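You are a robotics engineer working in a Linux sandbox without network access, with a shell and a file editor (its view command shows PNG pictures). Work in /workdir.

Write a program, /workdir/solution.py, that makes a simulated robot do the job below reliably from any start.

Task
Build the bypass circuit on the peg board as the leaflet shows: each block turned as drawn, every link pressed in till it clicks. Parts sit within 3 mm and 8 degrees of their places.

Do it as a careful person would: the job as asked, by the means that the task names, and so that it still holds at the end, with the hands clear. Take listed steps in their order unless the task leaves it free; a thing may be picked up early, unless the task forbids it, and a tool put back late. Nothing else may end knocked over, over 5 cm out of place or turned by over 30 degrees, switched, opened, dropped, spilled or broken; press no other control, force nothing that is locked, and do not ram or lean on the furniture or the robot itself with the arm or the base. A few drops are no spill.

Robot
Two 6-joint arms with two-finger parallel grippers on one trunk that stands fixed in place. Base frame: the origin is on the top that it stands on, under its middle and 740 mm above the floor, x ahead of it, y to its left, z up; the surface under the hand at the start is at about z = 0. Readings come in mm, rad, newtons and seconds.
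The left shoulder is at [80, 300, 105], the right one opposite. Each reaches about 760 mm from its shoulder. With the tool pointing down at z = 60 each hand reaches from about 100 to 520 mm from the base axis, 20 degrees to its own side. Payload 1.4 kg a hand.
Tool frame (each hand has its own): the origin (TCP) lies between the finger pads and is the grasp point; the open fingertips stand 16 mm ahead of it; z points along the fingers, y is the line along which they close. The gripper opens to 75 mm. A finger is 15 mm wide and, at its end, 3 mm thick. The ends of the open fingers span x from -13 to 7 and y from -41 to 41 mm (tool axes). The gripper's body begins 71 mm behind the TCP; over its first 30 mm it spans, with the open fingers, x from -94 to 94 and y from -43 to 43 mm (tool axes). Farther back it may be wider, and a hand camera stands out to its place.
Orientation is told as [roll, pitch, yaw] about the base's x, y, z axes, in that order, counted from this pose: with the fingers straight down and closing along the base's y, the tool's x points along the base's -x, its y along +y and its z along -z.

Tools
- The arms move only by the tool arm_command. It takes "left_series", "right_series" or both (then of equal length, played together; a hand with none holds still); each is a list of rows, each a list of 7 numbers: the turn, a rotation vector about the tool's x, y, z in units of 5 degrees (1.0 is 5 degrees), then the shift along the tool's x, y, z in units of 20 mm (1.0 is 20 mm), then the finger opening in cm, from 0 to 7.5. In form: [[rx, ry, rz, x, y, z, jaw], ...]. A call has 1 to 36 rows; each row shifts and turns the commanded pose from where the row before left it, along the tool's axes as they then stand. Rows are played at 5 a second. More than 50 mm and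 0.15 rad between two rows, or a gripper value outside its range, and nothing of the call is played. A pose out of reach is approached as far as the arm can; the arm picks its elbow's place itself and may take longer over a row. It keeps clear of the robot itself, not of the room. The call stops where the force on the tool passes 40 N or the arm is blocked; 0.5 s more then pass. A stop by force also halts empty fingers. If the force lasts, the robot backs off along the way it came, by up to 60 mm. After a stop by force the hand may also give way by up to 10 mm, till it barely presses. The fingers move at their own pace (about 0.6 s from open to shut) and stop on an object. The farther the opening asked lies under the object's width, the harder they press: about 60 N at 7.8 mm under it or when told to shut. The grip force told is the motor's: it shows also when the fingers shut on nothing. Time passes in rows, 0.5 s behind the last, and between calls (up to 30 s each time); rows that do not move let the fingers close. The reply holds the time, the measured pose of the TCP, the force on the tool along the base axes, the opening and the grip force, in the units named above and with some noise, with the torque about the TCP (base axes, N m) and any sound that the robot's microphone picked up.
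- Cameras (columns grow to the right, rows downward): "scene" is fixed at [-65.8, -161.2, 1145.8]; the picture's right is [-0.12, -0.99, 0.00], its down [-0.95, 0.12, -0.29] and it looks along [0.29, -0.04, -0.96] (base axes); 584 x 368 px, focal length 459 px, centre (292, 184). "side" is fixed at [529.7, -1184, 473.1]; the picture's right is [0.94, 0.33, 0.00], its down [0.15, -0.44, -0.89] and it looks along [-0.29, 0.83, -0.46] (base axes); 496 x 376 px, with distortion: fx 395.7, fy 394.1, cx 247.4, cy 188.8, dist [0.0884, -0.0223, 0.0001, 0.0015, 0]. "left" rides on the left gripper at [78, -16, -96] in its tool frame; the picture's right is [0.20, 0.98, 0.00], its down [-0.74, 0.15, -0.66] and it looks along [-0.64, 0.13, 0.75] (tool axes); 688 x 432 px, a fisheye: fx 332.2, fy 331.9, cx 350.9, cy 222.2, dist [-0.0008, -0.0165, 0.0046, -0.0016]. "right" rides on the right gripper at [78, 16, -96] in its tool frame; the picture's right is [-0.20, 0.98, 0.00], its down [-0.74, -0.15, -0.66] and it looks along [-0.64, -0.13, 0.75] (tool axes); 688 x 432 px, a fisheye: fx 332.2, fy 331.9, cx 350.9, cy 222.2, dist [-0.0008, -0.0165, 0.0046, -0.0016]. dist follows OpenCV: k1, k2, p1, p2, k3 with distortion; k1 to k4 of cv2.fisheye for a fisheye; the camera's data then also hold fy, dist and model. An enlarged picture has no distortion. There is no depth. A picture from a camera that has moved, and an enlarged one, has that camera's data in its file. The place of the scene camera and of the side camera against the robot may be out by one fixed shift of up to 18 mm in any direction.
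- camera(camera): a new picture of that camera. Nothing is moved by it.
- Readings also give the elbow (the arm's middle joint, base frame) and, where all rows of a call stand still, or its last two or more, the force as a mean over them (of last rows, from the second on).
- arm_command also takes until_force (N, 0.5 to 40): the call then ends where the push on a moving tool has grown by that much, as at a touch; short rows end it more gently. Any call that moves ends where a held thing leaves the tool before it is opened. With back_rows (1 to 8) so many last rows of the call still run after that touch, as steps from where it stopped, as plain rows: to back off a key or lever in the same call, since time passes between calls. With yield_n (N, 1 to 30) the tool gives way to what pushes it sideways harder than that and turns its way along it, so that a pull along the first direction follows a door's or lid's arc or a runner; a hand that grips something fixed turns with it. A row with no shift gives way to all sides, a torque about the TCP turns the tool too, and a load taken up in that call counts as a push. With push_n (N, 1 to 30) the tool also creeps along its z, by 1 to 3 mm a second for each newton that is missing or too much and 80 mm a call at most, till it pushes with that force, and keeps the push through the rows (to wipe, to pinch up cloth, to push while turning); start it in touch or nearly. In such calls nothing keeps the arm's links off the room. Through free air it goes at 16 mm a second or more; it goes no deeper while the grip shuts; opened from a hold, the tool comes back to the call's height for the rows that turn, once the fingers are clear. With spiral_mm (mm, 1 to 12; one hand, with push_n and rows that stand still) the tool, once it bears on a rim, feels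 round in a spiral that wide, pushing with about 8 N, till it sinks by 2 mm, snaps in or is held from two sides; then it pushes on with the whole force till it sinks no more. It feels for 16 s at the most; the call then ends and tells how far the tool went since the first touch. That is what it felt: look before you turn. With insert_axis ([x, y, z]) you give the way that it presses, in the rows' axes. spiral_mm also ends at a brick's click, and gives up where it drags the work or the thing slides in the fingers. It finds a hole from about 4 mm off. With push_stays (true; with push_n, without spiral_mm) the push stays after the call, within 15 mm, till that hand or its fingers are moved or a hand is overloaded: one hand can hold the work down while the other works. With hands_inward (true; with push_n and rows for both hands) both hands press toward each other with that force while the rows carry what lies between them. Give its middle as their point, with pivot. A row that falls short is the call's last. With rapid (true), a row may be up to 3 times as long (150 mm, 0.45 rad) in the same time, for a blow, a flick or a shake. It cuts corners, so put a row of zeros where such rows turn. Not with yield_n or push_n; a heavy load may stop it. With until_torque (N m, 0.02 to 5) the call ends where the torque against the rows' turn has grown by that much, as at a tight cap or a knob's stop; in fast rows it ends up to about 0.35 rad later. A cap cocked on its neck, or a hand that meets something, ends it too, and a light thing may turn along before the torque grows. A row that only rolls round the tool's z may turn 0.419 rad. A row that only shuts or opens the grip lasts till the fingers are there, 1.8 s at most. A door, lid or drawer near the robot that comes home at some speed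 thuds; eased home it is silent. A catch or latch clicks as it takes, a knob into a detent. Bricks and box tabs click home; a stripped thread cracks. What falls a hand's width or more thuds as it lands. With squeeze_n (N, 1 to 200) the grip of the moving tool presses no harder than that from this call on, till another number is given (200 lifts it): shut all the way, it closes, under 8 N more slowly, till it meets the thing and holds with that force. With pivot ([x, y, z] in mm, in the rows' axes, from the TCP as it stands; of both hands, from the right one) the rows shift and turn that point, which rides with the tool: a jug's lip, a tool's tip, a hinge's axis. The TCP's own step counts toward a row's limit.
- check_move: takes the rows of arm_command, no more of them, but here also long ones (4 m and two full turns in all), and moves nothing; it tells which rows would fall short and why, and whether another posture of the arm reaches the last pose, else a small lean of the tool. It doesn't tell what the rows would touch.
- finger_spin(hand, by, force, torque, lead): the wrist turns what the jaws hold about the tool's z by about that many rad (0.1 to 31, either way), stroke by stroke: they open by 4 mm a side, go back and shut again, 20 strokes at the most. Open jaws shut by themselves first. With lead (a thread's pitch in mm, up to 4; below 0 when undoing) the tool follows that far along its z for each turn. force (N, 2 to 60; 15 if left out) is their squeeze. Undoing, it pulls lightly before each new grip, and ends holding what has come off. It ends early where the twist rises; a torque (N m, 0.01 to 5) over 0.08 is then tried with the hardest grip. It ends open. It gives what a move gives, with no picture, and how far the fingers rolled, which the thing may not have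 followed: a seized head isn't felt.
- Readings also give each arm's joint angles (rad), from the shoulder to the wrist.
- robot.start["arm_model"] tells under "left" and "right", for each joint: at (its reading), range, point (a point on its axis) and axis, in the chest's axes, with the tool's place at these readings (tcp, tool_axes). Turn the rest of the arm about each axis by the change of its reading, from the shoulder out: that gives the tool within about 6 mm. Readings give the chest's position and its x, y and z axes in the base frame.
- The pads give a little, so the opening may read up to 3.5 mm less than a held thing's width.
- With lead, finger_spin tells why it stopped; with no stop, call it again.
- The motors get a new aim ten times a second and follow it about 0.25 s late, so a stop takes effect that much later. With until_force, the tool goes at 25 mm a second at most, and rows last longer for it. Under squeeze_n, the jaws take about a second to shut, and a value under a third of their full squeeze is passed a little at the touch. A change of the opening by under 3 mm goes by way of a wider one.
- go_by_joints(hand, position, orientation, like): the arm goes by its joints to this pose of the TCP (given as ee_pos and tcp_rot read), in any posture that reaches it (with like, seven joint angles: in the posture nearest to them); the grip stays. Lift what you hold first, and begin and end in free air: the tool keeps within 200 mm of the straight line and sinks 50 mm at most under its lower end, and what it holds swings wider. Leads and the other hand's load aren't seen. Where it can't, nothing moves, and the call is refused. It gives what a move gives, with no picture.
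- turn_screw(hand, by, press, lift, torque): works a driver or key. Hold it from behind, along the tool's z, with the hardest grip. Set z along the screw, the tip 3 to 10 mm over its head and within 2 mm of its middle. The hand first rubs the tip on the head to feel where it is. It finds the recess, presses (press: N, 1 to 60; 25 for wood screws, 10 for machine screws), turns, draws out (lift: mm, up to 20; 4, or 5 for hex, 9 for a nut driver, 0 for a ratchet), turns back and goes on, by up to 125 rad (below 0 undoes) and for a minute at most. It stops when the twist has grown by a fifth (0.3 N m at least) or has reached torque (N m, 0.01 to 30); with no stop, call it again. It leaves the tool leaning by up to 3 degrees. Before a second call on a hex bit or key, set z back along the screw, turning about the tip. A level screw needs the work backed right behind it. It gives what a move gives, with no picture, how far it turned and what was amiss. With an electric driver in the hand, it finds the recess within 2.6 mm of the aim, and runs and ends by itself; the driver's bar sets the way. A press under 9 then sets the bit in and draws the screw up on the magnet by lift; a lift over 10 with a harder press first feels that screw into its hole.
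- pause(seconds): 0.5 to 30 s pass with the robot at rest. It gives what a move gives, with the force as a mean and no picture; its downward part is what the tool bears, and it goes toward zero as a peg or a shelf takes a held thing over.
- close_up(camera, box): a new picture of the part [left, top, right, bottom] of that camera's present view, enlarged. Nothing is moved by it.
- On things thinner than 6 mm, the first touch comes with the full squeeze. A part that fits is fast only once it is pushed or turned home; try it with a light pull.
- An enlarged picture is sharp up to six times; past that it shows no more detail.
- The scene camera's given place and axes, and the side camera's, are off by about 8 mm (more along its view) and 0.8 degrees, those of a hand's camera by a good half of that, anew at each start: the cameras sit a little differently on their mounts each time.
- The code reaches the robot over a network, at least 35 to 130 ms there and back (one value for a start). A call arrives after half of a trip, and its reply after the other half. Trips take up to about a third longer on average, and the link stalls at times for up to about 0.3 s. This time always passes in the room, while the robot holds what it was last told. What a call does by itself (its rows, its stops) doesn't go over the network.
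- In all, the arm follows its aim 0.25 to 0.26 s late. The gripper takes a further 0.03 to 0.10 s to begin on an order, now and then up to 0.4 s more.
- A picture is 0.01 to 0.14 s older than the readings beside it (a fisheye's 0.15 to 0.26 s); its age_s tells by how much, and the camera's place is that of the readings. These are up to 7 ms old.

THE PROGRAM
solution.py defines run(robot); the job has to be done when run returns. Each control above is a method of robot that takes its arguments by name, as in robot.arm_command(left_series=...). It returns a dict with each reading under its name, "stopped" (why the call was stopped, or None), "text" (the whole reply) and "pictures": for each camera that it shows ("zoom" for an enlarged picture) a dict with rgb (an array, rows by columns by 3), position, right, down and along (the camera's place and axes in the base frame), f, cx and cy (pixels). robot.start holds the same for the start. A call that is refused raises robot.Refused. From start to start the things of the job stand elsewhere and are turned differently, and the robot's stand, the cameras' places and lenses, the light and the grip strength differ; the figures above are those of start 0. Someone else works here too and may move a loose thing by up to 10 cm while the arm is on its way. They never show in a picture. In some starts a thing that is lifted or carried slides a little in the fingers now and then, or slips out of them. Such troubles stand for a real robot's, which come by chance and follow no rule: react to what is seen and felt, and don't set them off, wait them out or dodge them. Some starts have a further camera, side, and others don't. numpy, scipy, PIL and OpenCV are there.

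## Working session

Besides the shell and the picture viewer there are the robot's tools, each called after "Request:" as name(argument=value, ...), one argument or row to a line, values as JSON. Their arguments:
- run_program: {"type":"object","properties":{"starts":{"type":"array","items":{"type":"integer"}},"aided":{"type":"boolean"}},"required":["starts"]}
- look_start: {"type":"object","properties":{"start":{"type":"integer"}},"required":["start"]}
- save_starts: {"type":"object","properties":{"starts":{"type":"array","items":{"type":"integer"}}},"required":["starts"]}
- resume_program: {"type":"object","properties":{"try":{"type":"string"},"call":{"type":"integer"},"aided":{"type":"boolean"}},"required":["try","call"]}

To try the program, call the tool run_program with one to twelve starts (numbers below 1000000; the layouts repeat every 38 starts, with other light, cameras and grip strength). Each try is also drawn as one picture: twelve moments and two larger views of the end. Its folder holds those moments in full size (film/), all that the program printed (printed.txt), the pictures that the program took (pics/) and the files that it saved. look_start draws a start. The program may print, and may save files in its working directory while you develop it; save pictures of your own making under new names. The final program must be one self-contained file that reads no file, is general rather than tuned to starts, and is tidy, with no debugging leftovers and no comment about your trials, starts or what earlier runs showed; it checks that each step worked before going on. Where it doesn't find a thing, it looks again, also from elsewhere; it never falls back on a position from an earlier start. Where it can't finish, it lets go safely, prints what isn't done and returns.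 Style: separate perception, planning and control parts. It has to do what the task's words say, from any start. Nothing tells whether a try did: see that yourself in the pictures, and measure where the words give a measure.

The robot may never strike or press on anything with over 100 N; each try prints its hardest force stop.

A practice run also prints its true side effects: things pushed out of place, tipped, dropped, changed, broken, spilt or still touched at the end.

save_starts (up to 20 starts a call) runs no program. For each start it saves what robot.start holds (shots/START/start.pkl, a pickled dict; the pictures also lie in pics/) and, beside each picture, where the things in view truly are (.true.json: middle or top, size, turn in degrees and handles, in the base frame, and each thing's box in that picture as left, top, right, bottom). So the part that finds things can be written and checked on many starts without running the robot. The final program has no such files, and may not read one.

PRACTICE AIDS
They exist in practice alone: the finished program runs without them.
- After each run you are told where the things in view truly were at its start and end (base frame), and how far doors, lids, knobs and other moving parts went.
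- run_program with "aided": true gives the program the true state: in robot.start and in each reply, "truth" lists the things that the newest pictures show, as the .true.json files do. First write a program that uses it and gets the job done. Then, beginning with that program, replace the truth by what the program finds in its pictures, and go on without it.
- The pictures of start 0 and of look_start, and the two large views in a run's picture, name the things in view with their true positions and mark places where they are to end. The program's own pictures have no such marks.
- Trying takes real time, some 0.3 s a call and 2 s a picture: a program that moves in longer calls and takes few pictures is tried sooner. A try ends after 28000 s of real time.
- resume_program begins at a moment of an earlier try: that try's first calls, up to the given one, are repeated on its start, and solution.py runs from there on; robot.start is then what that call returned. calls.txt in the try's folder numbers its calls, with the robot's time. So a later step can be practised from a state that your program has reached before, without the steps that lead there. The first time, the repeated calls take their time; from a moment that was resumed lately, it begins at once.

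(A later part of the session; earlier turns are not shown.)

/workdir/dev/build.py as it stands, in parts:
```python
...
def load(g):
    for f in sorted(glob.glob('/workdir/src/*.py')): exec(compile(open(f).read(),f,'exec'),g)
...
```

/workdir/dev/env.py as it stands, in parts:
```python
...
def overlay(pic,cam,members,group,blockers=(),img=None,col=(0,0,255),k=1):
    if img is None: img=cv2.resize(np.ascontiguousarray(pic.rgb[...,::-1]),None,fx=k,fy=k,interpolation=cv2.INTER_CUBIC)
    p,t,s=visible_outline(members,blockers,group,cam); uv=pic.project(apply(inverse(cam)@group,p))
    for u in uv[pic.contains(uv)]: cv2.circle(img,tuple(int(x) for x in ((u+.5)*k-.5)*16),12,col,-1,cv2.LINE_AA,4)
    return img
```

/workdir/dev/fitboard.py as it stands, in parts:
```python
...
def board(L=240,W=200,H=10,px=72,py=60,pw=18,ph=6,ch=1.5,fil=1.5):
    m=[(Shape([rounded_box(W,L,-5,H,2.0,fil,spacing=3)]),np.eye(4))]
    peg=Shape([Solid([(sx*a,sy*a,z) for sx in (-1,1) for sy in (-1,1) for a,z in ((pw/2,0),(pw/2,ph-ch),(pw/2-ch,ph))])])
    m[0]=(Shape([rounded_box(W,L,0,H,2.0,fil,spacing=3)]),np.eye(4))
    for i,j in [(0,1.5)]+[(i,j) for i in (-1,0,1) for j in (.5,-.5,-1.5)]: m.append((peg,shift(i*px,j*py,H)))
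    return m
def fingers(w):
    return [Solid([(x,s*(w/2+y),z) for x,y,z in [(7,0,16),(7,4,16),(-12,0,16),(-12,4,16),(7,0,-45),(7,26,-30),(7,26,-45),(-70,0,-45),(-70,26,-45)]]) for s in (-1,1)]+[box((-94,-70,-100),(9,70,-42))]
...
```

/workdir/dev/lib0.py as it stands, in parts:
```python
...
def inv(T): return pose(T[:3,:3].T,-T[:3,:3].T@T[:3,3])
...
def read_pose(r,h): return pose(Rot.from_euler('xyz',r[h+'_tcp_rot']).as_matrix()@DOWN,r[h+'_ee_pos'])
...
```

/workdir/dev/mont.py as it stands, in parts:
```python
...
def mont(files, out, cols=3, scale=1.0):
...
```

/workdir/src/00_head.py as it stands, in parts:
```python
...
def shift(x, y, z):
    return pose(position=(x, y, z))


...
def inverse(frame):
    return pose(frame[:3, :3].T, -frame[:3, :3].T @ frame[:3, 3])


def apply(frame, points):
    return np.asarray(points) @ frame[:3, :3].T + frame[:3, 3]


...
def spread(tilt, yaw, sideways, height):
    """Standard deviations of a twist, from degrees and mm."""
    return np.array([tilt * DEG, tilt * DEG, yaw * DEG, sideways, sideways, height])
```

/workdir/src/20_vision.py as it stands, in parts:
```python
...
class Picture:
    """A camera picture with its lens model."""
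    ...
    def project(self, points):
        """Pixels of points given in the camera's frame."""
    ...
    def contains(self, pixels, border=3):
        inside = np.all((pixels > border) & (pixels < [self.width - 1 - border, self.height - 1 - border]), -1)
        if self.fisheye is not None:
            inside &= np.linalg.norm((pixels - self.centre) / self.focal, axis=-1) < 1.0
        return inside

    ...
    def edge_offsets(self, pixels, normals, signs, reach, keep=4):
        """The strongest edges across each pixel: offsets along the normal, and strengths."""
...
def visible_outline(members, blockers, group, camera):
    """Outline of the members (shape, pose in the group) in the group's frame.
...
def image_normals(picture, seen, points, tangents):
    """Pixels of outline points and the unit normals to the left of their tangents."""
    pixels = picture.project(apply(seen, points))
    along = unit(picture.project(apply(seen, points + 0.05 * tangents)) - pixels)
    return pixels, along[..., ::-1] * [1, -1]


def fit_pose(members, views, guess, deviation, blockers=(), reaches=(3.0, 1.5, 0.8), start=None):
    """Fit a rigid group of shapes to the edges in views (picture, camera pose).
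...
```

```bash
cd /workdir; cat src/00_head.py src/10_shapes.py src/20_vision.py
```

```text
"""Build the bypass circuit on the peg board.

Lengths are in mm and angles in rad.  Poses are 4 x 4 matrices.
"""
import itertools
from dataclasses import dataclass

import cv2
import numpy as np
from scipy.spatial import ConvexHull
from scipy.spatial.transform import Rotation


# ======================================================================
# Geometry
# ======================================================================

DEG = np.pi / 180


def turn(vector):
    return Rotation.from_rotvec(vector).as_matrix()


def turn_vector(matrix):
    return Rotation.from_matrix(matrix).as_rotvec()


def rot_x(angle):
    c, s = np.cos(angle), np.sin(angle)
    return np.array([[1, 0, 0], [0, c, -s], [0, s, c]])


def rot_y(angle):
    c, s = np.cos(angle), np.sin(angle)
    return np.array([[c, 0, s], [0, 1, 0], [-s, 0, c]])


def rot_z(angle):
    c, s = np.cos(angle), np.sin(angle)
    return np.array([[c, -s, 0], [s, c, 0], [0, 0, 1]])


def pose(rotation=np.eye(3), position=(0, 0, 0)):
    result = np.eye(4)
    result[:3, :3] = rotation
    result[:3, 3] = position
    return result


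def shift(x, y, z):
    return pose(position=(x, y, z))


def flat_pose(x, y, yaw, z=0.0):
    return pose(rot_z(yaw), (x, y, z))


def inverse(frame):
    return pose(frame[:3, :3].T, -frame[:3, :3].T @ frame[:3, 3])


def apply(frame, points):
    return np.asarray(points) @ frame[:3, :3].T + frame[:3, 3]


def twist_pose(twist):
    """The pose of a twist: a rotation vector followed by a shift."""
    return pose(turn(twist[:3]), twist[3:])


def pose_twist(frame):
    return np.concatenate([turn_vector(frame[:3, :3]), frame[:3, 3]])


def yaw_of(frame):
    return np.arctan2(frame[1, 0], frame[0, 0])


def wrap(angle, period=2 * np.pi):
    return (angle + period / 2) % period - period / 2


def unit(vectors):
    return vectors / (np.linalg.norm(vectors, axis=-1, keepdims=True) + 1e-12)


def spread(tilt, yaw, sideways, height):
    """Standard deviations of a twist, from degrees and mm."""
    return np.array([tilt * DEG, tilt * DEG, yaw * DEG, sideways, sideways, height])


# ======================================================================
# Shapes
# ======================================================================

class Solid:
    """A convex body: its bounding planes and points along its edges."""

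    def __init__(self, corners, spacing=1.5, creases=True):
        self.corners = corners = np.asarray(corners, float)
        hull = ConvexHull(corners)
        self.planes = np.unique(hull.equations.round(5), axis=0)
        self.centre = (corners.min(0) + corners.max(0)) / 2
        self.radius = np.linalg.norm(corners - self.centre, axis=1).max()
        rows = []
        for face, others in enumerate(hull.neighbors):
            for k, other in enumerate(others):
                normals = hull.equations[[face, other], :3]
                if other < face or normals[0] @ normals[1] > 0.9999:
                    continue
                a, b = corners[np.delete(hull.simplices[face], k)]
                count = max(1, int(np.linalg.norm(b - a) / spacing))
                for s in (np.arange(count) + 0.5) / count:
                    rows.append([a + s * (b - a), unit(b - a), *normals])
        self.points, self.tangents, self.normal_a, self.normal_b = np.transpose(rows, (1, 0, 2))
        self.sharp = creases & (np.sum(self.normal_a * self.normal_b, 1) < 0.8)

    def outline(self, eye):
        """Which edge points show from the eye: the silhouette and the sharp creases."""
        sight = eye - self.points
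        a = np.sum(sight * self.normal_a, 1) > 0
        b = np.sum(sight * self.normal_b, 1) > 0
        return (a != b) | (a & b & self.sharp)

    def hides(self, points, eye, margin=0.0):
        """Which points this body, grown by the margin, hides from the eye."""
        start = points @ self.planes[:, :3].T + self.planes[:, 3] - margin
        end = self.planes[:, :3] @ eye + self.planes[:, 3] - margin
        crossing = start / (start - end + 1e-12)
        enter = np.where(start > 0, np.where(end > 0, 2.0, crossing), 0.0).max(1)
        leave = np.where((start <= 0) & (end > 0), crossing, 1.0).min(1)
        return enter < leave

    def distance(self, points):
        """Signed distance of points from the body (a lower bound near its edges)."""
        return (points @ self.planes[:, :3].T + self.planes[:, 3]).max(-1)


def box(low, high, **options):
    return Solid(list(itertools.product(*zip(low, high))), **options)


def rounded_box(length, width, bottom, top, corner, fillet, **options):
    """A box with rounded upright edges and filleted top and bottom edges."""
    points = []
    for lift in np.radians([0, 45, 90]):
        inset, rise = fillet * (1 - np.cos(lift)), fillet * (1 - np.sin(lift))
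        for angle, sx, sy in itertools.product(np.radians([0, 22.5, 45, 67.5, 90]), (-1, 1), (-1, 1)):
            x = sx * (length / 2 - corner + (corner - inset) * np.cos(angle))
            y = sy * (width / 2 - corner + (corner - inset) * np.sin(angle))
            points += [(x, y, bottom + rise), (x, y, top - rise)]
    return Solid(np.unique(np.round(points, 6), axis=0), creases=False, **options)


class Shape:
    """A rigid thing as a camera sees it: convex bodies and, on top, a printed pattern."""

    def __init__(self, solids, marks=None, covers=None):
        self.solids = solids
        self.marks = marks
        self.covers = solids if covers is None else covers

    def outline(self, eye):
        """Visible edge points, their tangents and their polarity (1: brighter to the left)."""
        points, tangents, signs = [], [], []
        for solid in self.solids:
            shown = solid.outline(eye)
            for other in self.solids:
                if other is not solid and shown.any():
                    shown[shown] = ~other.hides(solid.points[shown], eye, -0.05)
            points.append(solid.points[shown])
            tangents.append(solid.tangents[shown])
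            signs.append(np.zeros(shown.sum()))
        if self.marks is not None and unit(eye - self.marks[0].mean(0))[2] > 0.15:
            points.append(self.marks[0])
            tangents.append(self.marks[1])
            signs.append(np.ones(len(self.marks[0])))
        return np.concatenate(points), np.concatenate(tangents), np.concatenate(signs)


# ======================================================================
# Perception: pictures and the fitting of shapes to their edges
# ======================================================================

class Picture:
    """A camera picture with its lens model."""

    def __init__(self, data):
        self.rgb = data["rgb"]
        self.height, self.width = self.rgb.shape[:2]
        self.focal = np.array([data["f"], data.get("fy", data["f"])])
        self.centre = np.array([data["cx"], data["cy"]]) - 0.5
        self.fisheye = data["dist"] if data.get("model") == "fisheye" else None
        u, _, vt = np.linalg.svd(np.stack([data["right"], data["down"], data["along"]], 1))
        self.told = pose(u @ vt, data["position"])
        self.smooth = cv2.GaussianBlur(self.rgb.astype(np.float32), (0, 0), 0.7)

    def project(self, points):
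        """Pixels of points given in the camera's frame."""
        if self.fisheye is None:
            return points[..., :2] / np.maximum(points[..., 2:], 1e-3) * self.focal + self.centre
        radius = np.linalg.norm(points[..., :2], axis=-1, keepdims=True) + 1e-9
        angle = np.minimum(np.arctan2(radius, points[..., 2:]), 1.5)
        bent = angle * np.polyval([*self.fisheye[::-1], 1.0], angle * angle)
        return points[..., :2] * bent / radius * self.focal + self.centre

    def contains(self, pixels, border=3):
        inside = np.all((pixels > border) & (pixels < [self.width - 1 - border, self.height - 1 - border]), -1)
        if self.fisheye is not None:
            inside &= np.linalg.norm((pixels - self.centre) / self.focal, axis=-1) < 1.0
        return inside

    def sample(self, pixels):
        grid = pixels.astype(np.float32)
        return cv2.remap(self.smooth, grid[..., 0], grid[..., 1], cv2.INTER_LINEAR, borderMode=cv2.BORDER_REPLICATE)

    def edge_offsets(self, pixels, normals, signs, reach, keep=4):
        """The strongest edges across each pixel: offsets along the normal, and strengths."""
        steps = np.arange(-reach - 2, reach + 3)
        line = pixels[:, None] + steps[:, None] * normals[:, None]
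        along = normals[:, None, ::-1] * [1, -1]
        profile = sum(self.sample(line + s * along) for s in (-1.5, 0, 1.5)) / 3
        slope = (profile[:, 2:] - profile[:, :-2]) / 2
        bright = slope.mean(-1)
        tint = np.linalg.norm(slope - bright[..., None], axis=-1)
        strength = np.where(signs[:, None] == 0, np.hypot(bright, 1.5 * tint), np.maximum(bright * signs[:, None], 0))
        left, middle, right = strength[:, :-2], strength[:, 1:-1], strength[:, 2:]
        peaks = np.where((middle > left) & (middle >= right), middle, 0)
        offsets = steps[2:-2] + 0.5 * (left - right) / np.minimum(left - 2 * middle + right, -1e-6)
        best = np.argsort(-peaks, 1)[:, :keep]
        return np.take_along_axis(offsets, best, 1), np.take_along_axis(peaks, best, 1)

    def edge_maps(self, blur):
        """Edge evidence for eight directions of the normal, spread over `blur` pixels."""
        gx = cv2.Sobel(self.smooth, cv2.CV_32F, 1, 0) / 8
        gy = cv2.Sobel(self.smooth, cv2.CV_32F, 0, 1) / 8
        maps = []
        for angle in np.arange(8) * np.pi / 8:
            across = np.linalg.norm(gx * np.float32(np.cos(angle)) + gy * np.float32(np.sin(angle)), axis=-1)
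            along = np.linalg.norm(gy * np.float32(np.cos(angle)) - gx * np.float32(np.sin(angle)), axis=-1)
            evidence = cv2.GaussianBlur(across - 1.5 * along, (0, 0), 1.0)
            evidence = np.clip(evidence / 5, 0, 1)
            evidence = cv2.dilate(evidence, np.ones((2 * int(blur / 2) + 1,) * 2, np.uint8))
            maps.append(cv2.GaussianBlur(evidence, (0, 0), blur / 2))
        return np.array(maps)


@dataclass
class Fit:
    pose: np.ndarray          # of the fitted group, in the frame of the views
    information: np.ndarray   # 6 x 6, on a twist in the group's own frame
    support: float            # share of the visible outline that lies on an edge
    count: int                # number of visible outline points


def visible_outline(members, blockers, group, camera):
    """Outline of the members (shape, pose in the group) in the group's frame.

    The blockers (solid, pose, margin) stand in the same frame as the group and the camera.
    """
    eye = (inverse(group) @ camera)[:3, 3]
    covers = [(solid, inverse(frame) @ group, margin, None) for solid, frame, margin in blockers]
    found = []
    for index, (shape, frame) in enumerate(members):
        points, tangents, signs = shape.outline(apply(inverse(frame), eye))
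        found.append((apply(frame, points), tangents @ frame[:3, :3].T, signs, np.full(len(signs), index)))
        if len(members) > 1:
            covers += [(solid, inverse(frame), -0.05, index) for solid in shape.covers]
    points, tangents, signs, owners = map(np.concatenate, zip(*found))
    shown = np.ones(len(points), bool)
    rays = unit(points - eye)
    for solid, into, margin, owner in covers:
        offset = apply(inverse(into), solid.centre) - eye
        near = shown & (owners != owner) & (offset @ offset - (rays @ offset) ** 2 < (solid.radius + 2 * abs(margin)) ** 2)
        if near.any():
            shown[near] = ~solid.hides(apply(into, points[near]), apply(into, eye), margin)
    return points[shown], tangents[shown], signs[shown]


def image_normals(picture, seen, points, tangents):
    """Pixels of outline points and the unit normals to the left of their tangents."""
    pixels = picture.project(apply(seen, points))
    along = unit(picture.project(apply(seen, points + 0.05 * tangents)) - pixels)
    return pixels, along[..., ::-1] * [1, -1]


def fit_pose(members, views, guess, deviation, blockers=(), reaches=(3.0, 1.5, 0.8), start=None):
    """Fit a rigid group of shapes to the edges in views (picture, camera pose).

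    The guess with its deviation (of a twist in the group's frame) is the prior.
    Edges are sought within each of the reaches (mm) in turn.
    """
    prior = np.diag(1 / np.square(deviation))
    group = guess if start is None else start
    for reach in reaches:
        rows, offsets, strengths, scales = [], [], [], []
        for picture, camera in views:
            points, tangents, signs = visible_outline(members, blockers, group, camera)
            seen = inverse(camera) @ group
            pixels, normals = image_normals(picture, seen, points, tangents)
            inside = picture.contains(pixels)
            if inside.sum() < 4:
                continue
            points, pixels, normals, signs = points[inside], pixels[inside], normals[inside], signs[inside]
            motion = np.stack([np.sum((picture.project(apply(seen, points + 0.01 * axis)) - pixels) * normals, 1) / 0.01
                               for axis in np.eye(3)], 1)
            scale = np.linalg.norm(motion, axis=1)
            window = np.maximum(reach * scale, 2.0)
            offset, strength = picture.edge_offsets(pixels, normals, signs, int(np.ceil(window.max())))
            rows.append(np.hstack([np.cross(points, motion), motion]))
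            offsets.append(offset)
            strengths.append(np.where(np.abs(offset) <= window[:, None], strength, 0))
            scales.append(scale)
        if not rows:
            return Fit(guess, np.zeros((6, 6)), 0.0, 0)
        rows, offsets, strengths, scales = map(np.concatenate, (rows, offsets, strengths, scales))
        trust = np.clip((strengths - 1.2) / 5, 0, 1) * np.sqrt(strengths / (strengths.max(1, keepdims=True) + 1e-6))
        noise = np.hypot(0.45, 0.1 * scales)
        away = pose_twist(inverse(guess) @ group)
        step = np.zeros(6)
        for narrowing in (0.6, 0.45, 0.33, 0.25, 0.2, 0.2):
            width = np.hypot(noise, narrowing * reach * scales)
            errors = offsets - (rows @ step)[:, None]
            weights = trust * np.exp(-0.5 * (errors / width[:, None]) ** 2)
            chosen = np.arange(len(rows)), weights.argmax(1)
            weight = weights[chosen] / (6 * width ** 2)
            information = rows.T @ (rows * weight[:, None])
            step = np.linalg.solve(information + prior, rows.T @ (weight * offsets[chosen]) - prior @ away)
        group = group @ twist_pose(step)
    on_edge = (np.abs(errors) < 2 * width[:, None]) & (strengths > 2.0)
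    return Fit(group, information, float(on_edge.any(1).mean()), len(rows))


def search_poses(members, view, guess, twists, blur, blockers=(), best=4, most=250):
    """The best distinct poses among the guess moved by each of the twists."""
    picture, camera = view
    points, tangents, _ = visible_outline(members, blockers, guess, camera)
    seen = inverse(camera) @ guess
    inside = np.flatnonzero(picture.contains(picture.project(apply(seen, points))))
    if len(inside) < 10:
        return [guess]
    picked = inside[np.linspace(0, len(inside) - 1, min(most, len(inside))).astype(int)]
    points, tangents = points[picked], tangents[picked]
    maps = picture.edge_maps(blur)
    scores, probes = [], []
    for chunk in np.array_split(twists, len(twists) // 1000 + 1):
        turns = turn(chunk[:, :3]).transpose(0, 2, 1)
        pixels, normals = image_normals(picture, seen, points @ turns + chunk[:, None, 3:], tangents @ turns)
        bins = np.round(np.arctan2(normals[..., 1], normals[..., 0]) * 8 / np.pi).astype(int) % 8
        cells = np.clip(np.round(pixels), 0, [picture.width - 1, picture.height - 1]).astype(int)
        scores.append(np.where(picture.contains(pixels), maps[bins, cells[..., 1], cells[..., 0]], 0.15).mean(1))
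        probes.append(pixels[:, ::max(1, len(points) // 8)])
    scores, probes = np.concatenate(scores), np.concatenate(probes)
    found = []
    for _ in range(best):
        top = scores.argmax()
        found.append(guess @ twist_pose(twists[top]))
        scores[np.linalg.norm(probes - probes[top], axis=-1).max(1) < 2 * blur] = -1
    return found


def twist_grid(*axes):
    """All twists on a grid; each axis is 0 or (half range, step)."""
    values = [[0.0] if not axis else np.arange(-int(axis[0] / axis[1]), int(axis[0] / axis[1]) + 1) * axis[1]
              for axis in axes]
    return np.stack(np.meshgrid(*values, indexing="ij"), -1).reshape(-1, 6)
```

```bash
cd /workdir; cat dev/env.py dev/lib0.py dev/fitboard.py dev/build.py dev/ortho0.py
```

```text
import sys,pickle,glob,json,time; sys.path.insert(0,'/workdir/dev')
import build; build.load(globals())
from mont import mont
np.set_printoptions(precision=2,suppress=True,linewidth=170)
def overlay(pic,cam,members,group,blockers=(),img=None,col=(0,0,255),k=1):
    if img is None: img=cv2.resize(np.ascontiguousarray(pic.rgb[...,::-1]),None,fx=k,fy=k,interpolation=cv2.INTER_CUBIC)
    p,t,s=visible_outline(members,blockers,group,cam); uv=pic.project(apply(inverse(cam)@group,p))
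    for u in uv[pic.contains(uv)]: cv2.circle(img,tuple(int(x) for x in ((u+.5)*k-.5)*16),12,col,-1,cv2.LINE_AA,4)
    return img
import numpy as np, pickle, cv2
from scipy.spatial.transform import Rotation as Rot
np.set_printoptions(precision=3,suppress=True,linewidth=160)
DOWN=np.diag([-1.,1,-1])
def pose(R=np.eye(3),p=(0,0,0)):
    T=np.eye(4);T[:3,:3]=R;T[:3,3]=p;return T
def inv(T): return pose(T[:3,:3].T,-T[:3,:3].T@T[:3,3])
def rv(v): return Rot.from_rotvec(v).as_matrix()
def logR(R): return Rot.from_matrix(R).as_rotvec()
def Rz(a): return rv([0,0,a])
def Ry(a): return rv([0,a,0])
def Rx(a): return rv([a,0,0])
def read_pose(r,h): return pose(Rot.from_euler('xyz',r[h+'_tcp_rot']).as_matrix()@DOWN,r[h+'_ee_pos'])
SIDE={'left':1,'right':-1}
def q_read(r,h):
    q=np.array(r[h+'_joint angles'])[[0,1,3,4,5,6]]
    return q*np.array([-1,1,1,1,1,1]) if h=='left' else q*np.array([1,1,1,1,1,1])
# q: yaw, shoulder, elbow, pitch, side (0=in plane), roll (about base z when down)
def q_std(r,h):
    q=np.array(r[h+'_joint angles'])[[0,1,3,4,5,6]];s=SIDE[h]
    return np.array([-s*q[0],q[1],q[2],q[3],s*(q[4]-np.pi/2),s*q[5]])
def frames(h,q):
    out=[];T=pose(Rz(q[0]),(60,300*SIDE[h],105));out.append(T)
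    T=T@pose(Ry(q[1]),(20,0,0));out.append(T)
    T=T@pose(Ry(q[2]-np.pi/2),(0,0,264));out.append(T)
    T=T@pose(Ry(q[3]-np.pi/2),(245,0,60));out.append(T)
    T=T@pose(Rx(q[4]),(0,0,-74));out.append(T)
    T=T@pose(Rz(q[5]));out.append(T)
    out.append(T@pose(DOWN,(-44,0,-166.3)));return out
def fk(h,q): return frames(h,q)[-1]
def wrap(a): return (a+np.pi)%(2*np.pi)-np.pi
def ik(h,T):
    R=T[:3,:3]@DOWN; W=T[:3,3]-R@[-44,0,-166.3]-[60,300*SIDE[h],105]
    q1=np.arctan2(W[1],W[0]); A=Rz(-q1)@R
    pitch,q5,q6=Rot.from_matrix(A).as_euler('YXZ')
    r=np.hypot(W[0],W[1])-20+74*np.sin(pitch); z=W[2]+74*np.cos(pitch)
    L1,L2=264,np.hypot(245,60); d=np.hypot(r,z)
    c=(d*d-L1*L1-L2*L2)/(2*L1*L2)
    if abs(c)>1: return None
    e=np.arccos(c); q2=np.arctan2(r,z)-np.arctan2(L2*np.sin(e),L1+L2*np.cos(e)); q3=e+np.arctan2(60,245)
    return np.array([q1,q2,q3,pitch+np.pi-q2-q3,q5,q6])
def rows_between(Ts,jaw):
    rows=[]
    for A,B in zip(Ts[:-1],Ts[1:]):
        D=inv(A)@B; rows.append([*(logR(D[:3,:3])/np.radians(5)),*(D[:3,3]/20),jaw/10])
    return [[float(x) for x in r] for r in rows]
class Arm:
    def __init__(s,robot,h,share):
        s.robot,s.h,s.share=robot,h,share; s.jaw=min(75,round(share['r'][h+'_grip_width']))
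    @property
    def r(s): return s.share['r']
    @property
    def T(s): return read_pose(s.r,s.h)
    def send(s,rows,**kw):
        for i in range(0,len(rows),36):
            s.share['r']=s.robot.arm_command(**{s.h+'_series':rows[i:i+36]},**kw)
            if s.r['stopped']: print('STOP',s.r['stopped']); break
        return s.r
    def line(s,T,step=40,ang=0.12,**kw):
        A=s.T; w=logR(A[:3,:3].T@T[:3,:3]); d=T[:3,3]-A[:3,3]
        n=int(max(np.linalg.norm(d)/step,np.linalg.norm(w)/ang))+1
        Ts=[pose(A[:3,:3]@rv(w*k/n),A[:3,3]+d*k/n) for k in range(n+1)]
        return s.send(rows_between(Ts,s.jaw)+[[0,0,0,0,0,0,s.jaw/10]],**kw)
    def joint(s,T,q=None):
        q0=ik(s.h,s.T); q1=ik(s.h,T) if q is None else np.array(q)
        n=2
        while True:
            Ts=[fk(s.h,q0+(q1-q0)*k/n) for k in range(n+1)]
            rows=rows_between(Ts,s.jaw); a=np.array(rows)
            if np.linalg.norm(a[:,:3],axis=1).max()*np.radians(5)<0.14 and np.linalg.norm(a[:,3:6],axis=1).max()<2.3: break
            n+=1
        return s.send(rows+[[0,0,0,0,0,0,s.jaw/10]])
    def grip(s,w,**kw):
        s.jaw=w; return s.send([[0,0,0,0,0,0,w/10]]*3,**kw)
def down(x,y,z,yaw=0,R=np.eye(3)): return pose(Rz(yaw)@R@DOWN,(x,y,z))
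if __name__=='__main__':
    d=pickle.load(open('/workdir/shots/0/start.pkl','rb'))
    for h in SIDE:
        q=q_std(d,h); print(q,ik(h,read_pose(d,h))); print(fk(h,q)-read_pose(d,h))
def cam_pose(c):
    R=np.stack([c['right'],c['down'],c['along']],1); U,_,V=np.linalg.svd(R); return pose(U@V,c['position'])
def proj(c,P,off=0.5):
    x=P[...,0];y=P[...,1];z=P[...,2]
    if c.get('model')=='fisheye':
        r=np.hypot(x,y)+1e-12; t=np.arctan2(r,z); k=c['dist']; t2=t*t
        s=t*(1+t2*(k[0]+t2*(k[1]+t2*(k[2]+t2*k[3]))))/r
        return np.stack([c['f']*s*x+c['cx']-off,c['fy']*s*y+c['cy']-off],-1)
    return np.stack([c['f']*x/z+c['cx']-off,c['f']*y/z+c['cy']-off],-1)
def app(T,P): return np.asarray(P)@T[:3,:3].T+T[:3,3]
from env import *
import lib0
def board(L=240,W=200,H=10,px=72,py=60,pw=18,ph=6,ch=1.5,fil=1.5):
    m=[(Shape([rounded_box(W,L,-5,H,2.0,fil,spacing=3)]),np.eye(4))]
    peg=Shape([Solid([(sx*a,sy*a,z) for sx in (-1,1) for sy in (-1,1) for a,z in ((pw/2,0),(pw/2,ph-ch),(pw/2-ch,ph))])])
    m[0]=(Shape([rounded_box(W,L,0,H,2.0,fil,spacing=3)]),np.eye(4))
    for i,j in [(0,1.5)]+[(i,j) for i in (-1,0,1) for j in (.5,-.5,-1.5)]: m.append((peg,shift(i*px,j*py,H)))
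    return m
def fingers(w):
    return [Solid([(x,s*(w/2+y),z) for x,y,z in [(7,0,16),(7,4,16),(-12,0,16),(-12,4,16),(7,0,-45),(7,26,-30),(7,26,-45),(-70,0,-45),(-70,26,-45)]]) for s in (-1,1)]+[box((-94,-70,-100),(9,70,-42))]
if __name__=='__main__':
  out={}
  for run,B in (('0',(358,-338)),('7',(280,0))):
    log=pickle.load(open(f'/workdir/runs/008_start{run}/log.pkl','rb')); M=board(); res=[]; ims=[]
    for k,(h,r,c,Tg) in enumerate(log):
        t=time.time(); pic=Picture(c); cam=pic.told; tool=lib0.read_pose(r,h)
        bl=[(s,tool,5) for s in fingers(75)]
        piv=tool@shift(-44,0,-166); G=[(s,inverse(piv)@shift(*B,0)@f) for s,f in M]
        piv=cam; G=[(s,inverse(piv)@shift(*B,0)@f) for s,f in M]
        cands=search_poses(G,(pic,cam),piv,twist_grid((9*DEG,1.5*DEG),(9*DEG,1.5*DEG),(7.5*DEG,2.5*DEG),0,0,(16,8)),8,bl,best=5)
        fits=[fit_pose(G,[(pic,cam)],piv,spread(6,6,20,20),bl,reaches=(8,5,3,1.5,1),start=s) for s in cands]
        f=max(fits,key=lambda f:f.support); Tb=f.pose@inverse(piv)@shift(*B,0)
        res.append(inverse(cam)@Tb)
        print(k,h,round(f.support,2),f.count,[round(x.support,2) for x in fits],np.degrees(turn_vector(Tb[:3,:3])),Tb[:3,3],round(time.time()-t,1)) if k%6==0 or f.support<.6 else 0
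        if k<4: ims.append(overlay(pic,cam,M,Tb,bl))
    out[run]=res
    if run=='0': mont(ims,'/workdir/dev/m1.png',2,1)
  pickle.dump(out,open('/workdir/dev/boardfit.pkl','wb'))
import glob,sys
def source(): return ''.join(open(f).read() for f in sorted(glob.glob('/workdir/src/*.py')))
def load(g):
    for f in sorted(glob.glob('/workdir/src/*.py')): exec(compile(open(f).read(),f,'exec'),g)
if __name__=='__main__':
    s=source().rstrip()+'\n'
    for f in sys.argv[1:]: s+='\n\n'+open(f).read()
    open('/workdir/solution.py','w').write(s); print(len(s.splitlines()),'lines')
import pickle,numpy as np,cv2,sys
def ortho(pics,z=15,res=1.0,x0=-60,x1=780,y0=-880,y1=740):
    X,Y=np.meshgrid(np.arange(x1,x0,-res),np.arange(y1,y0,-res),indexing='ij')
    out=np.zeros(X.shape+(3,),np.uint8)
    for c in pics:
        P=np.stack([X,Y,0*X+z],-1)-c['position']; d=P@c['along']
        u=(c['f']*(P@c['right'])/d+c['cx']-.5).astype('f4'); v=(c['f']*(P@c['down'])/d+c['cy']-.5).astype('f4')
        H,W=c['rgb'].shape[:2]; m=(u>0)&(u<W-1)&(v>0)&(v<H-1)
        out[m]=cv2.remap(c['rgb'],u,v,cv2.INTER_LINEAR)[m]
    return out
if __name__=='__main__':
    ims=[ortho(pickle.load(open(f+'/tiles.pkl','rb')))[...,::-1] for f in sys.argv[1:]]
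    cv2.imwrite('/workdir/dev/m1.png',np.vstack(ims))
```

View /workdir/start0/pics/000_scene.png

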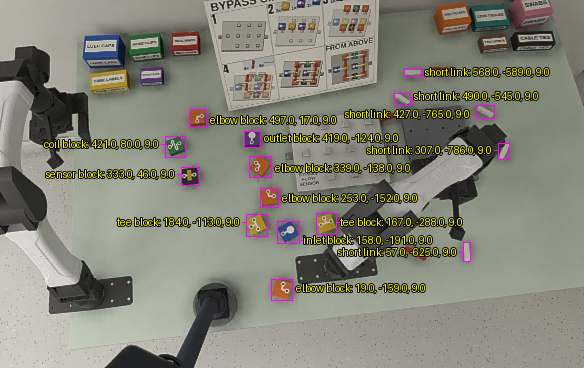

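```bash
cd /workdir; ls runs/009_start0 runs/008_start0 runs/004_start0 | head -60; cat solution.py; cat dev/mont.py; python3 - <<'E'
import pickle,sys
sys.path.insert(0,'dev')
log=pickle.load(open('runs/009_start0/log.pkl','rb'))
for l in log: print(l[0], [None if x is None else (x['rgb'].shape, round(x['f'])) for x in l[1:]])
import json
print(open('shots/0/pics/000_scene.true.json').read()[:1500] if __import__('os').path.exists('shots/0/pics/000_scene.true.json') else __import__('os').listdir('shots/0'))
E
```

```text
runs/004_start0:
calls.txt
film
film.png
log.pkl
pics
printed.txt
solution.py

runs/008_start0:
calls.txt
film
film.png
log.pkl
pics
printed.txt
solution.py

runs/009_start0:
calls.txt
film
film.png
log.pkl
pics
printed.txt
solution.py
import sys; sys.path.insert(0,'/workdir/dev')
from lib0 import *
def run(robot):
    sh={'r':robot.start}; A=Arm(robot,'right',sh); L=Arm(robot,'left',sh); log=[]
    L.joint(None,[0,-0.2,1.8,1.45,0,0]); L.joint(None,[1.5,-0.2,1.8,1.45,0,0])
    A.joint(None,[-1,-0.2,1.8,1.45,0,0]); A.joint(None,[0,-0.2,1.8,1.45,0,0])
    for n,p in dict(inlet=(158,-191),outlet=(419,-124),tee=(184,-113),elbow=(339,-138),sensor=(333,46),coil=(421,80),link=(226,-477),peg=(358,-308),rack=(270,-600)).items():
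        az=np.arctan2(p[1]+300,p[0]-60)
        for d in (0,15,30,45,-15,-30,-50,-70):
            T=down(p[0]+(45-d)*np.cos(az),p[1]+(45-d)*np.sin(az),85,az); q=ik('right',T)
            if q is not None and abs(q[3])<1.53 and q[2]>0.3: break
        else: T=down(p[0]-20*np.cos(az),p[1]-20*np.sin(az),85,az,Ry(-0.3))
        A.joint(T); r=robot.pause(seconds=0.5); sh['r']=r
        c=robot.camera(camera='right')['pictures']['right']; u=proj(c,app(inv(cam_pose(c)),[p[0],p[1],15]))
        z=robot.close_up(camera='right',box=[float(x) for x in (u[0]-80,max(0,u[1]-80),u[0]+80,u[1]+80)])['pictures']['zoom']
        log.append((n,c,z))
    for b in ([286,110,390,195],[395,100,470,180]): log.append(('scene',None,robot.close_up(camera='scene',box=b)['pictures']['zoom']))
    pickle.dump(log,open('log.pkl','wb'))
import sys, cv2, numpy as np
def mont(files, out, cols=3, scale=1.0):
    ims=[cv2.imread(f) if isinstance(f,str) else f for f in files]
    ims=[cv2.resize(i,None,fx=scale,fy=scale,interpolation=cv2.INTER_CUBIC if scale>1 else cv2.INTER_AREA) for i in ims]
    h=max(i.shape[0] for i in ims); w=max(i.shape[1] for i in ims)
    rows=(len(ims)+cols-1)//cols
    M=np.zeros((rows*h,cols*w,3),np.uint8)
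    for k,i in enumerate(ims):
        M[(k//cols)*h:(k//cols)*h+i.shape[0],(k%cols)*w:(k%cols)*w+i.shape[1]]=i
    cv2.imwrite(out,M)
if __name__=='__main__':
    mont(sys.argv[4:],sys.argv[1],int(sys.argv[2]),float(sys.argv[3]))
inlet [((432, 688, 3), 332), ((688, 688, 3), 1164)]
outlet [((432, 688, 3), 332), ((688, 688, 3), 1168)]
tee [((432, 688, 3), 332), ((688, 688, 3), 1166)]
elbow [((432, 688, 3), 332), ((688, 688, 3), 1164)]
sensor [((432, 688, 3), 332), ((688, 688, 3), 1277)]
coil [((432, 688, 3), 332), ((688, 688, 3), 1206)]
link [((432, 688, 3), 332), ((688, 688, 3), 1169)]
peg [((432, 688, 3), 332), ((688, 688, 3), 1165)]
rack [((432, 688, 3), 332), ((688, 688, 3), 1170)]
scene [None, ((368, 584, 3), 1988)]
scene [None, ((368, 584, 3), 2112)]
{"time_s": 0.0, "things": [{"name": "inlet block", "centre": [158.0, -191.0, 9.0], "size": [40.0, 40.0, 18.0], "yaw": 112.0, "tilt": 0, "foot_top_z": [0.0, 18.0], "box": [277, 221, 299, 243]}, {"name": "outlet block", "centre": [419.0, -124.0, 9.0], "size": [40.0, 40.0, 18.0], "yaw": 172.0, "tilt": 0, "foot_top_z": [0.0, 18.0], "box": [244, 131, 260, 147]}, {"name": "tee block", "centre": [184.0, -113.0, 9.0], "size": [40.0, 40.0, 18.0], "yaw": -72.0, "tilt": 0, "foot_top_z": [0.0, 18.0], "box": [246, 214, 267, 236]}, {"name": "tee block", "centre": [167.0, -288.0, 9.0], "size": [40.0, 40.0, 18.0], "yaw": -168.0, "tilt": 0, "foot_top_z": [0.0, 18.0], "box": [316, 213, 336, 234]}, {"name": "coil block", "centre": [421.0, 80.0, 9.0], "size": [40.0, 40.0, 18.0], "yaw": 106.0, "tilt": 0, "foot_top_z": [0.0, 18.0], "box": [165, 136, 185, 157]}, {"name": "sensor block", "centre": [333.0, 46.0, 9.0], "size": [40.0, 40.0, 18.0], "yaw": -89.0, "tilt": 0, "foot_top_z": [0.0, 18.0], "box": [181, 167, 199, 185]}, {"name": "elbow block",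 "centre": [19.0, -159.0, 9.0], "size": [40.0, 40.0, 18.0], "yaw": -114.0, "tilt": 0, "foot_top_z": [0.0, 18.0], "box": [271, 279, 292, 300]}, {"name": "elbow block", "centre": [339.0, -138.0, 9.0], "size": [40.0, 40.0, 18.0], "yaw": 48.0, "tilt": 0, "foot_top_z": [0.0, 18.0], "box": [249, 156, 271, 177]}, {"name": "elbow block", "centre": [253.0, -152.0, 9.0], "size": [40.0, 40.0, 18.0], "yaw": -90.0, "tilt": 0, "foot_top_z": [0.0, 18.0], "box": [260, 188
```

```bash
cd /workdir; python3 - <<'E'
import pickle,sys
sys.path.insert(0,'dev')
from mont import mont
log=pickle.load(open('runs/009_start0/log.pkl','rb'))
ims=[l[2]['rgb'][...,::-1].copy() for l in log if l[0] in('inlet','tee','link','peg','rack','coil')]
mont(ims,'dev/m1.png',3,0.7)
ims=[l[1]['rgb'][...,::-1].copy() for l in log if l[0] in('tee','link','peg','rack')]
mont(ims,'dev/m2.png',2,1)
E
```

```text
(no output)
```

View /workdir/dev/m1.png

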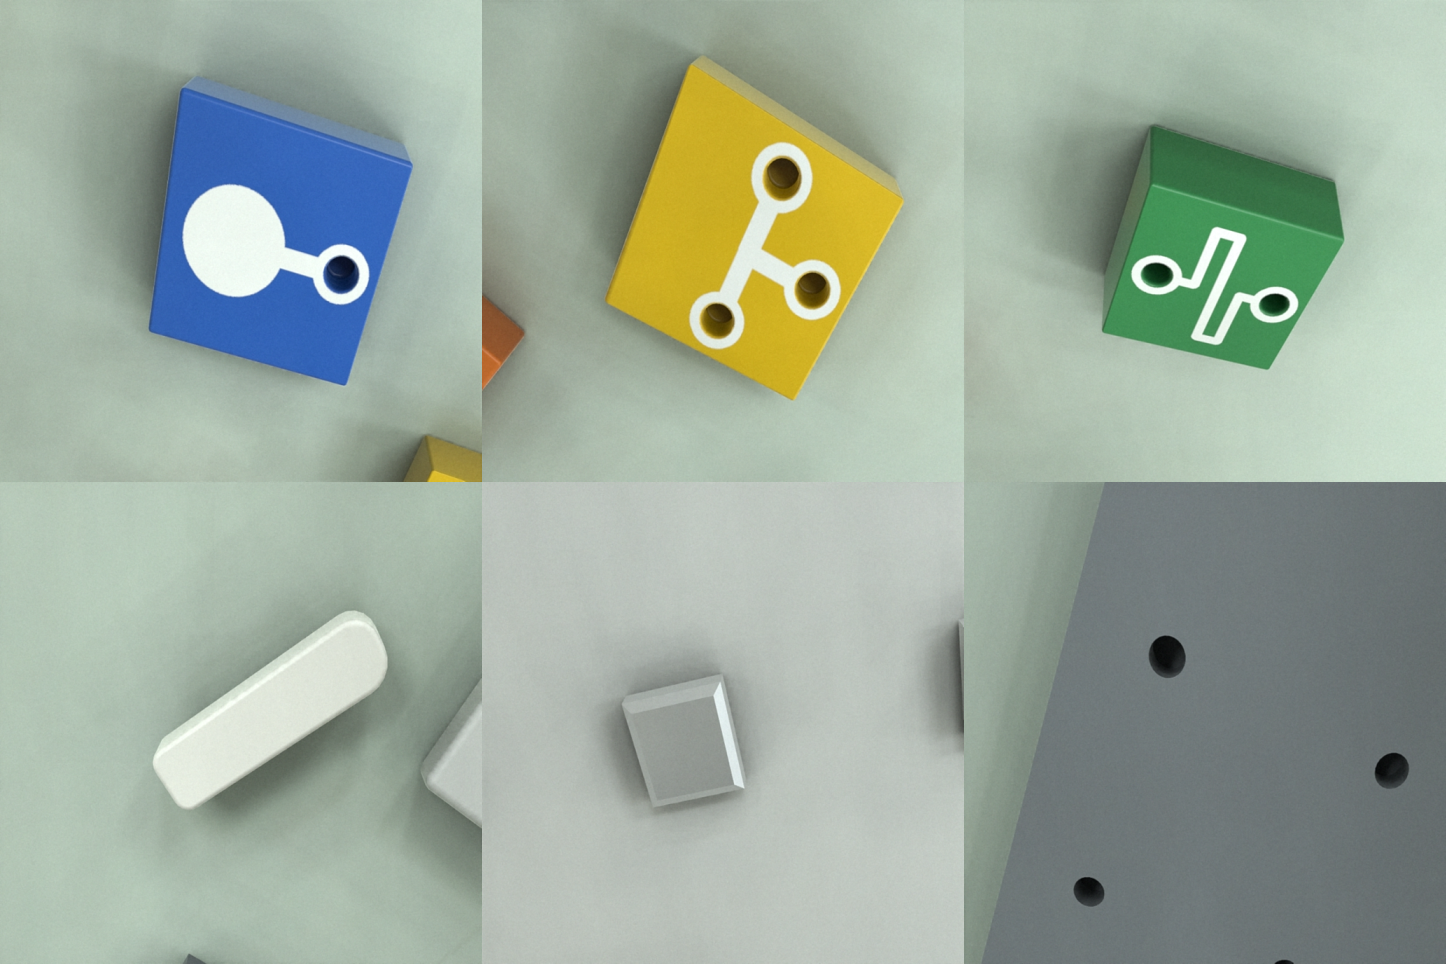

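View /workdir/dev/m2.png

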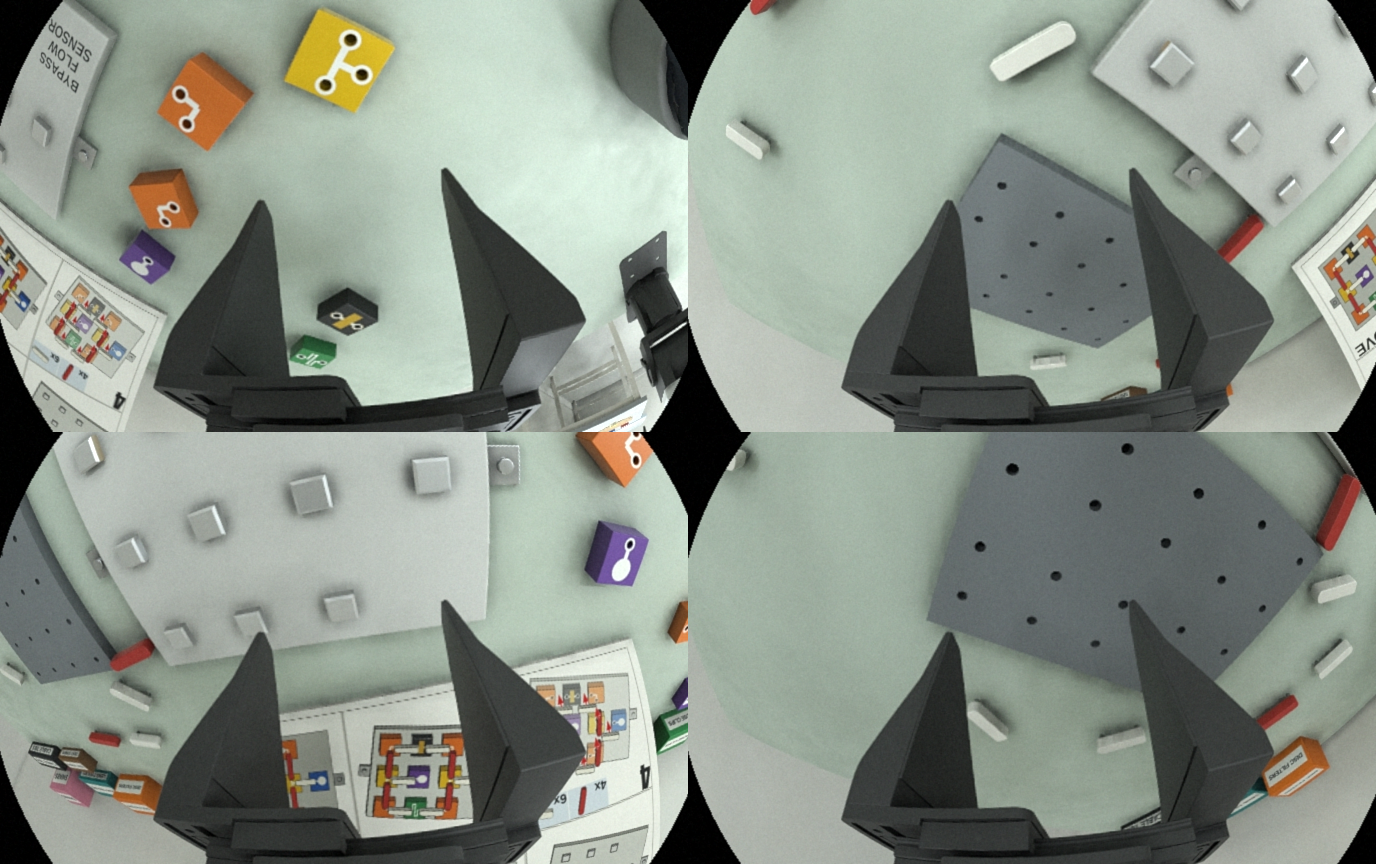

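```bash
cd /workdir/dev; cat > dims.py <<'E'
from env import *
import lib0
from fitboard import board,fingers
fits=pickle.load(open('boardfit.pkl','rb'))
P=dict(L=240,W=200,H=10,px=72,py=60,pw=18,ph=6,ch=1.5)
data=[]
for run in '07':
    log=pickle.load(open(f'/workdir/runs/008_start{run}/log.pkl','rb'))
    for (h,r,c,Tg),T in list(zip(log,fits[run]))[::2]:
        pic=Picture(c); data.append([pic,[(s,lib0.read_pose(r,h),3) for s in fingers(75)],pic.told@T])
names=['L','W','H','px','pw','ph','ch','ox','oy']; ox=oy=0
for it in range(7):
    M=board(**P); M[0]=(M[0][0],shift(ox,oy,0)); A=np.zeros((9,9)); b=np.zeros(9); sup=[]; rs=[]
    for d in data:
        pic,bl,T=d; f=fit_pose(M,[(pic,pic.told)],T,spread(6,6,20,20),bl,reaches=(2,1)); d[2]=T=f.pose; sup.append(f.support)
        p,t,s=visible_outline(M,bl,T,pic.told); seen=inverse(pic.told)@T; px,n=image_normals(pic,seen,p,t); i=pic.contains(px); p,px,n,s=p[i],px[i],n[i],s[i]
        mo=np.stack([np.sum((pic.project(apply(seen,p+.01*a))-px)*n,1)/.01 for a in np.eye(3)],1)
        o,st=pic.edge_offsets(px,n,s,4); w=np.clip((st-1.2)/5,0,1)*np.exp(-.5*(o/(2.0 if it<3 else .8))**2); k=w.argmax(1); o=o[np.arange(len(o)),k]; w=w.max(1)
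        peg=(abs(p[:,0]-ox)<P['W']/2-6)&(abs(p[:,1]-oy)<P['L']/2-6); i=np.round(p[:,0]/P['px']); j=np.round(p[:,1]/60-.5)+.5
        lx=p[:,0]-i*P['px']; ly=p[:,1]-j*60; z=p[:,2]-P['H']; D=np.zeros((len(p),9,3))
        D[~peg,0,1]=np.sign(p[~peg,1])/2; D[~peg,1,0]=np.sign(p[~peg,0])/2; D[p[:,2]<P['H']/2,2,2]=-1
        D[peg,3,0]=i[peg]; D[peg,4,0]=np.sign(lx[peg])/2; D[peg,4,1]=np.sign(ly[peg])/2; D[peg&(z>.5),5,2]=1
        top=peg&(z>P['ph']-.01); D[top,6,0]=-np.sign(lx[top]); D[top,6,1]=-np.sign(ly[top]); D[peg&(abs(z-P['ph']+P['ch'])<.01),6,2]=-1
        D[~peg,7,0]=1; D[~peg,8,1]=1
        J=np.einsum('nkc,nc->nk',D,mo); Jp=np.hstack([np.cross(p,mo),mo]); W=w[:,None]
        Hpp=np.linalg.inv(Jp.T@(Jp*W)+1e-6*np.eye(6)); C=J.T@(Jp*W); A+=J.T@(J*W)-C@Hpp@C.T; b+=J.T@(w*o)-C@Hpp@(Jp.T@(w*o)); rs.append(np.sqrt((w*o*o).sum()/w.sum()))
    x=np.linalg.solve(A+np.eye(9)*1e-3,b)*(1.5 if it<5 else 1)
    for n,v in zip(names[:7],x): P[n]+=v
    ox+=x[7]; oy+=x[8]
    for d in data: d[2]=d[2]@shift(0,0,-x[2])
    print({k:round(float(v),2) for k,v in P.items()},round(ox,2),round(oy,2),np.mean(sup).round(3),np.mean(rs).round(3),flush=True)
mont([overlay(d[0],d[0].told,M,d[2],d[1],k=2)[:600,200:1200] for d in data[1:3]],'m1.png',1,1)
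E
python3 dims.py
```

```text
{'L': 243.39, 'W': 203.36, 'H': 3.4, 'px': 71.97, 'py': 60.0, 'pw': 17.85, 'ph': 6.72, 'ch': 1.18} 0.18 0.14 0.728 0.92
{'L': 243.97, 'W': 204.0, 'H': 1.49, 'px': 71.98, 'py': 60.0, 'pw': 17.84, 'ph': 6.87, 'ch': 1.12} -0.04 0.27 0.787 0.801
{'L': 243.15, 'W': 202.93, 'H': 0.79, 'px': 71.97, 'py': 60.0, 'pw': 17.78, 'ph': 7.03, 'ch': 1.06} -0.27 0.35 0.771 0.825
{'L': 243.66, 'W': 203.62, 'H': -1.62, 'px': 72.01, 'py': 60.0, 'pw': 18.0, 'ph': 8.47, 'ch': 1.41} -0.12 0.28 0.772 0.493
{'L': 243.67, 'W': 203.47, 'H': -5.67, 'px': 72.03, 'py': 60.0, 'pw': 18.02, 'ph': 10.26, 'ch': 1.56} -0.22 0.4 0.752 0.475
{'L': 243.45, 'W': 202.7, 'H': -6.75, 'px': 71.98, 'py': 60.0, 'pw': 18.0, 'ph': 10.22, 'ch': 1.59} -0.35 0.43 0.732 0.448
{'L': 243.36, 'W': 202.24, 'H': -8.41, 'px': 71.95, 'py': 60.0, 'pw': 18.01, 'ph': 10.52, 'ch': 1.61} -0.42 0.43 0.743 0.438
```

```bash
cd /workdir/dev; sed -i 's/^P=dict(L=240.*/P=dict(L=244,W=204,H=10,px=72,py=60,pw=18,ph=10,ch=1.5)/; s/pic.told@T\])/pic.told@T@shift(0,0,-4)])/; s/range(7)/range(5)/; s/2.0 if it<3 else .8/1.2 if it<2 else .8/' dims.py; python3 dims.py
```

```text
{'L': 244.43, 'W': 204.65, 'H': 9.66, 'px': 72.03, 'py': 60.0, 'pw': 17.97, 'ph': 8.17, 'ch': 1.45} 0.25 0.05 0.648 0.736
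{'L': 243.66, 'W': 203.69, 'H': 11.09, 'px': 72.03, 'py': 60.0, 'pw': 18.0, 'ph': 6.9, 'ch': 1.5} -0.05 0.13 0.77 0.607
{'L': 243.77, 'W': 203.86, 'H': 10.73, 'px': 72.04, 'py': 60.0, 'pw': 18.01, 'ph': 7.22, 'ch': 1.6} -0.03 0.12 0.782 0.411
{'L': 243.78, 'W': 203.87, 'H': 10.75, 'px': 72.04, 'py': 60.0, 'pw': 18.0, 'ph': 7.19, 'ch': 1.61} -0.01 0.1 0.786 0.394
{'L': 243.77, 'W': 203.87, 'H': 10.73, 'px': 72.04, 'py': 60.0, 'pw': 18.0, 'ph': 7.2, 'ch': 1.61} -0.01 0.11 0.784 0.393
```

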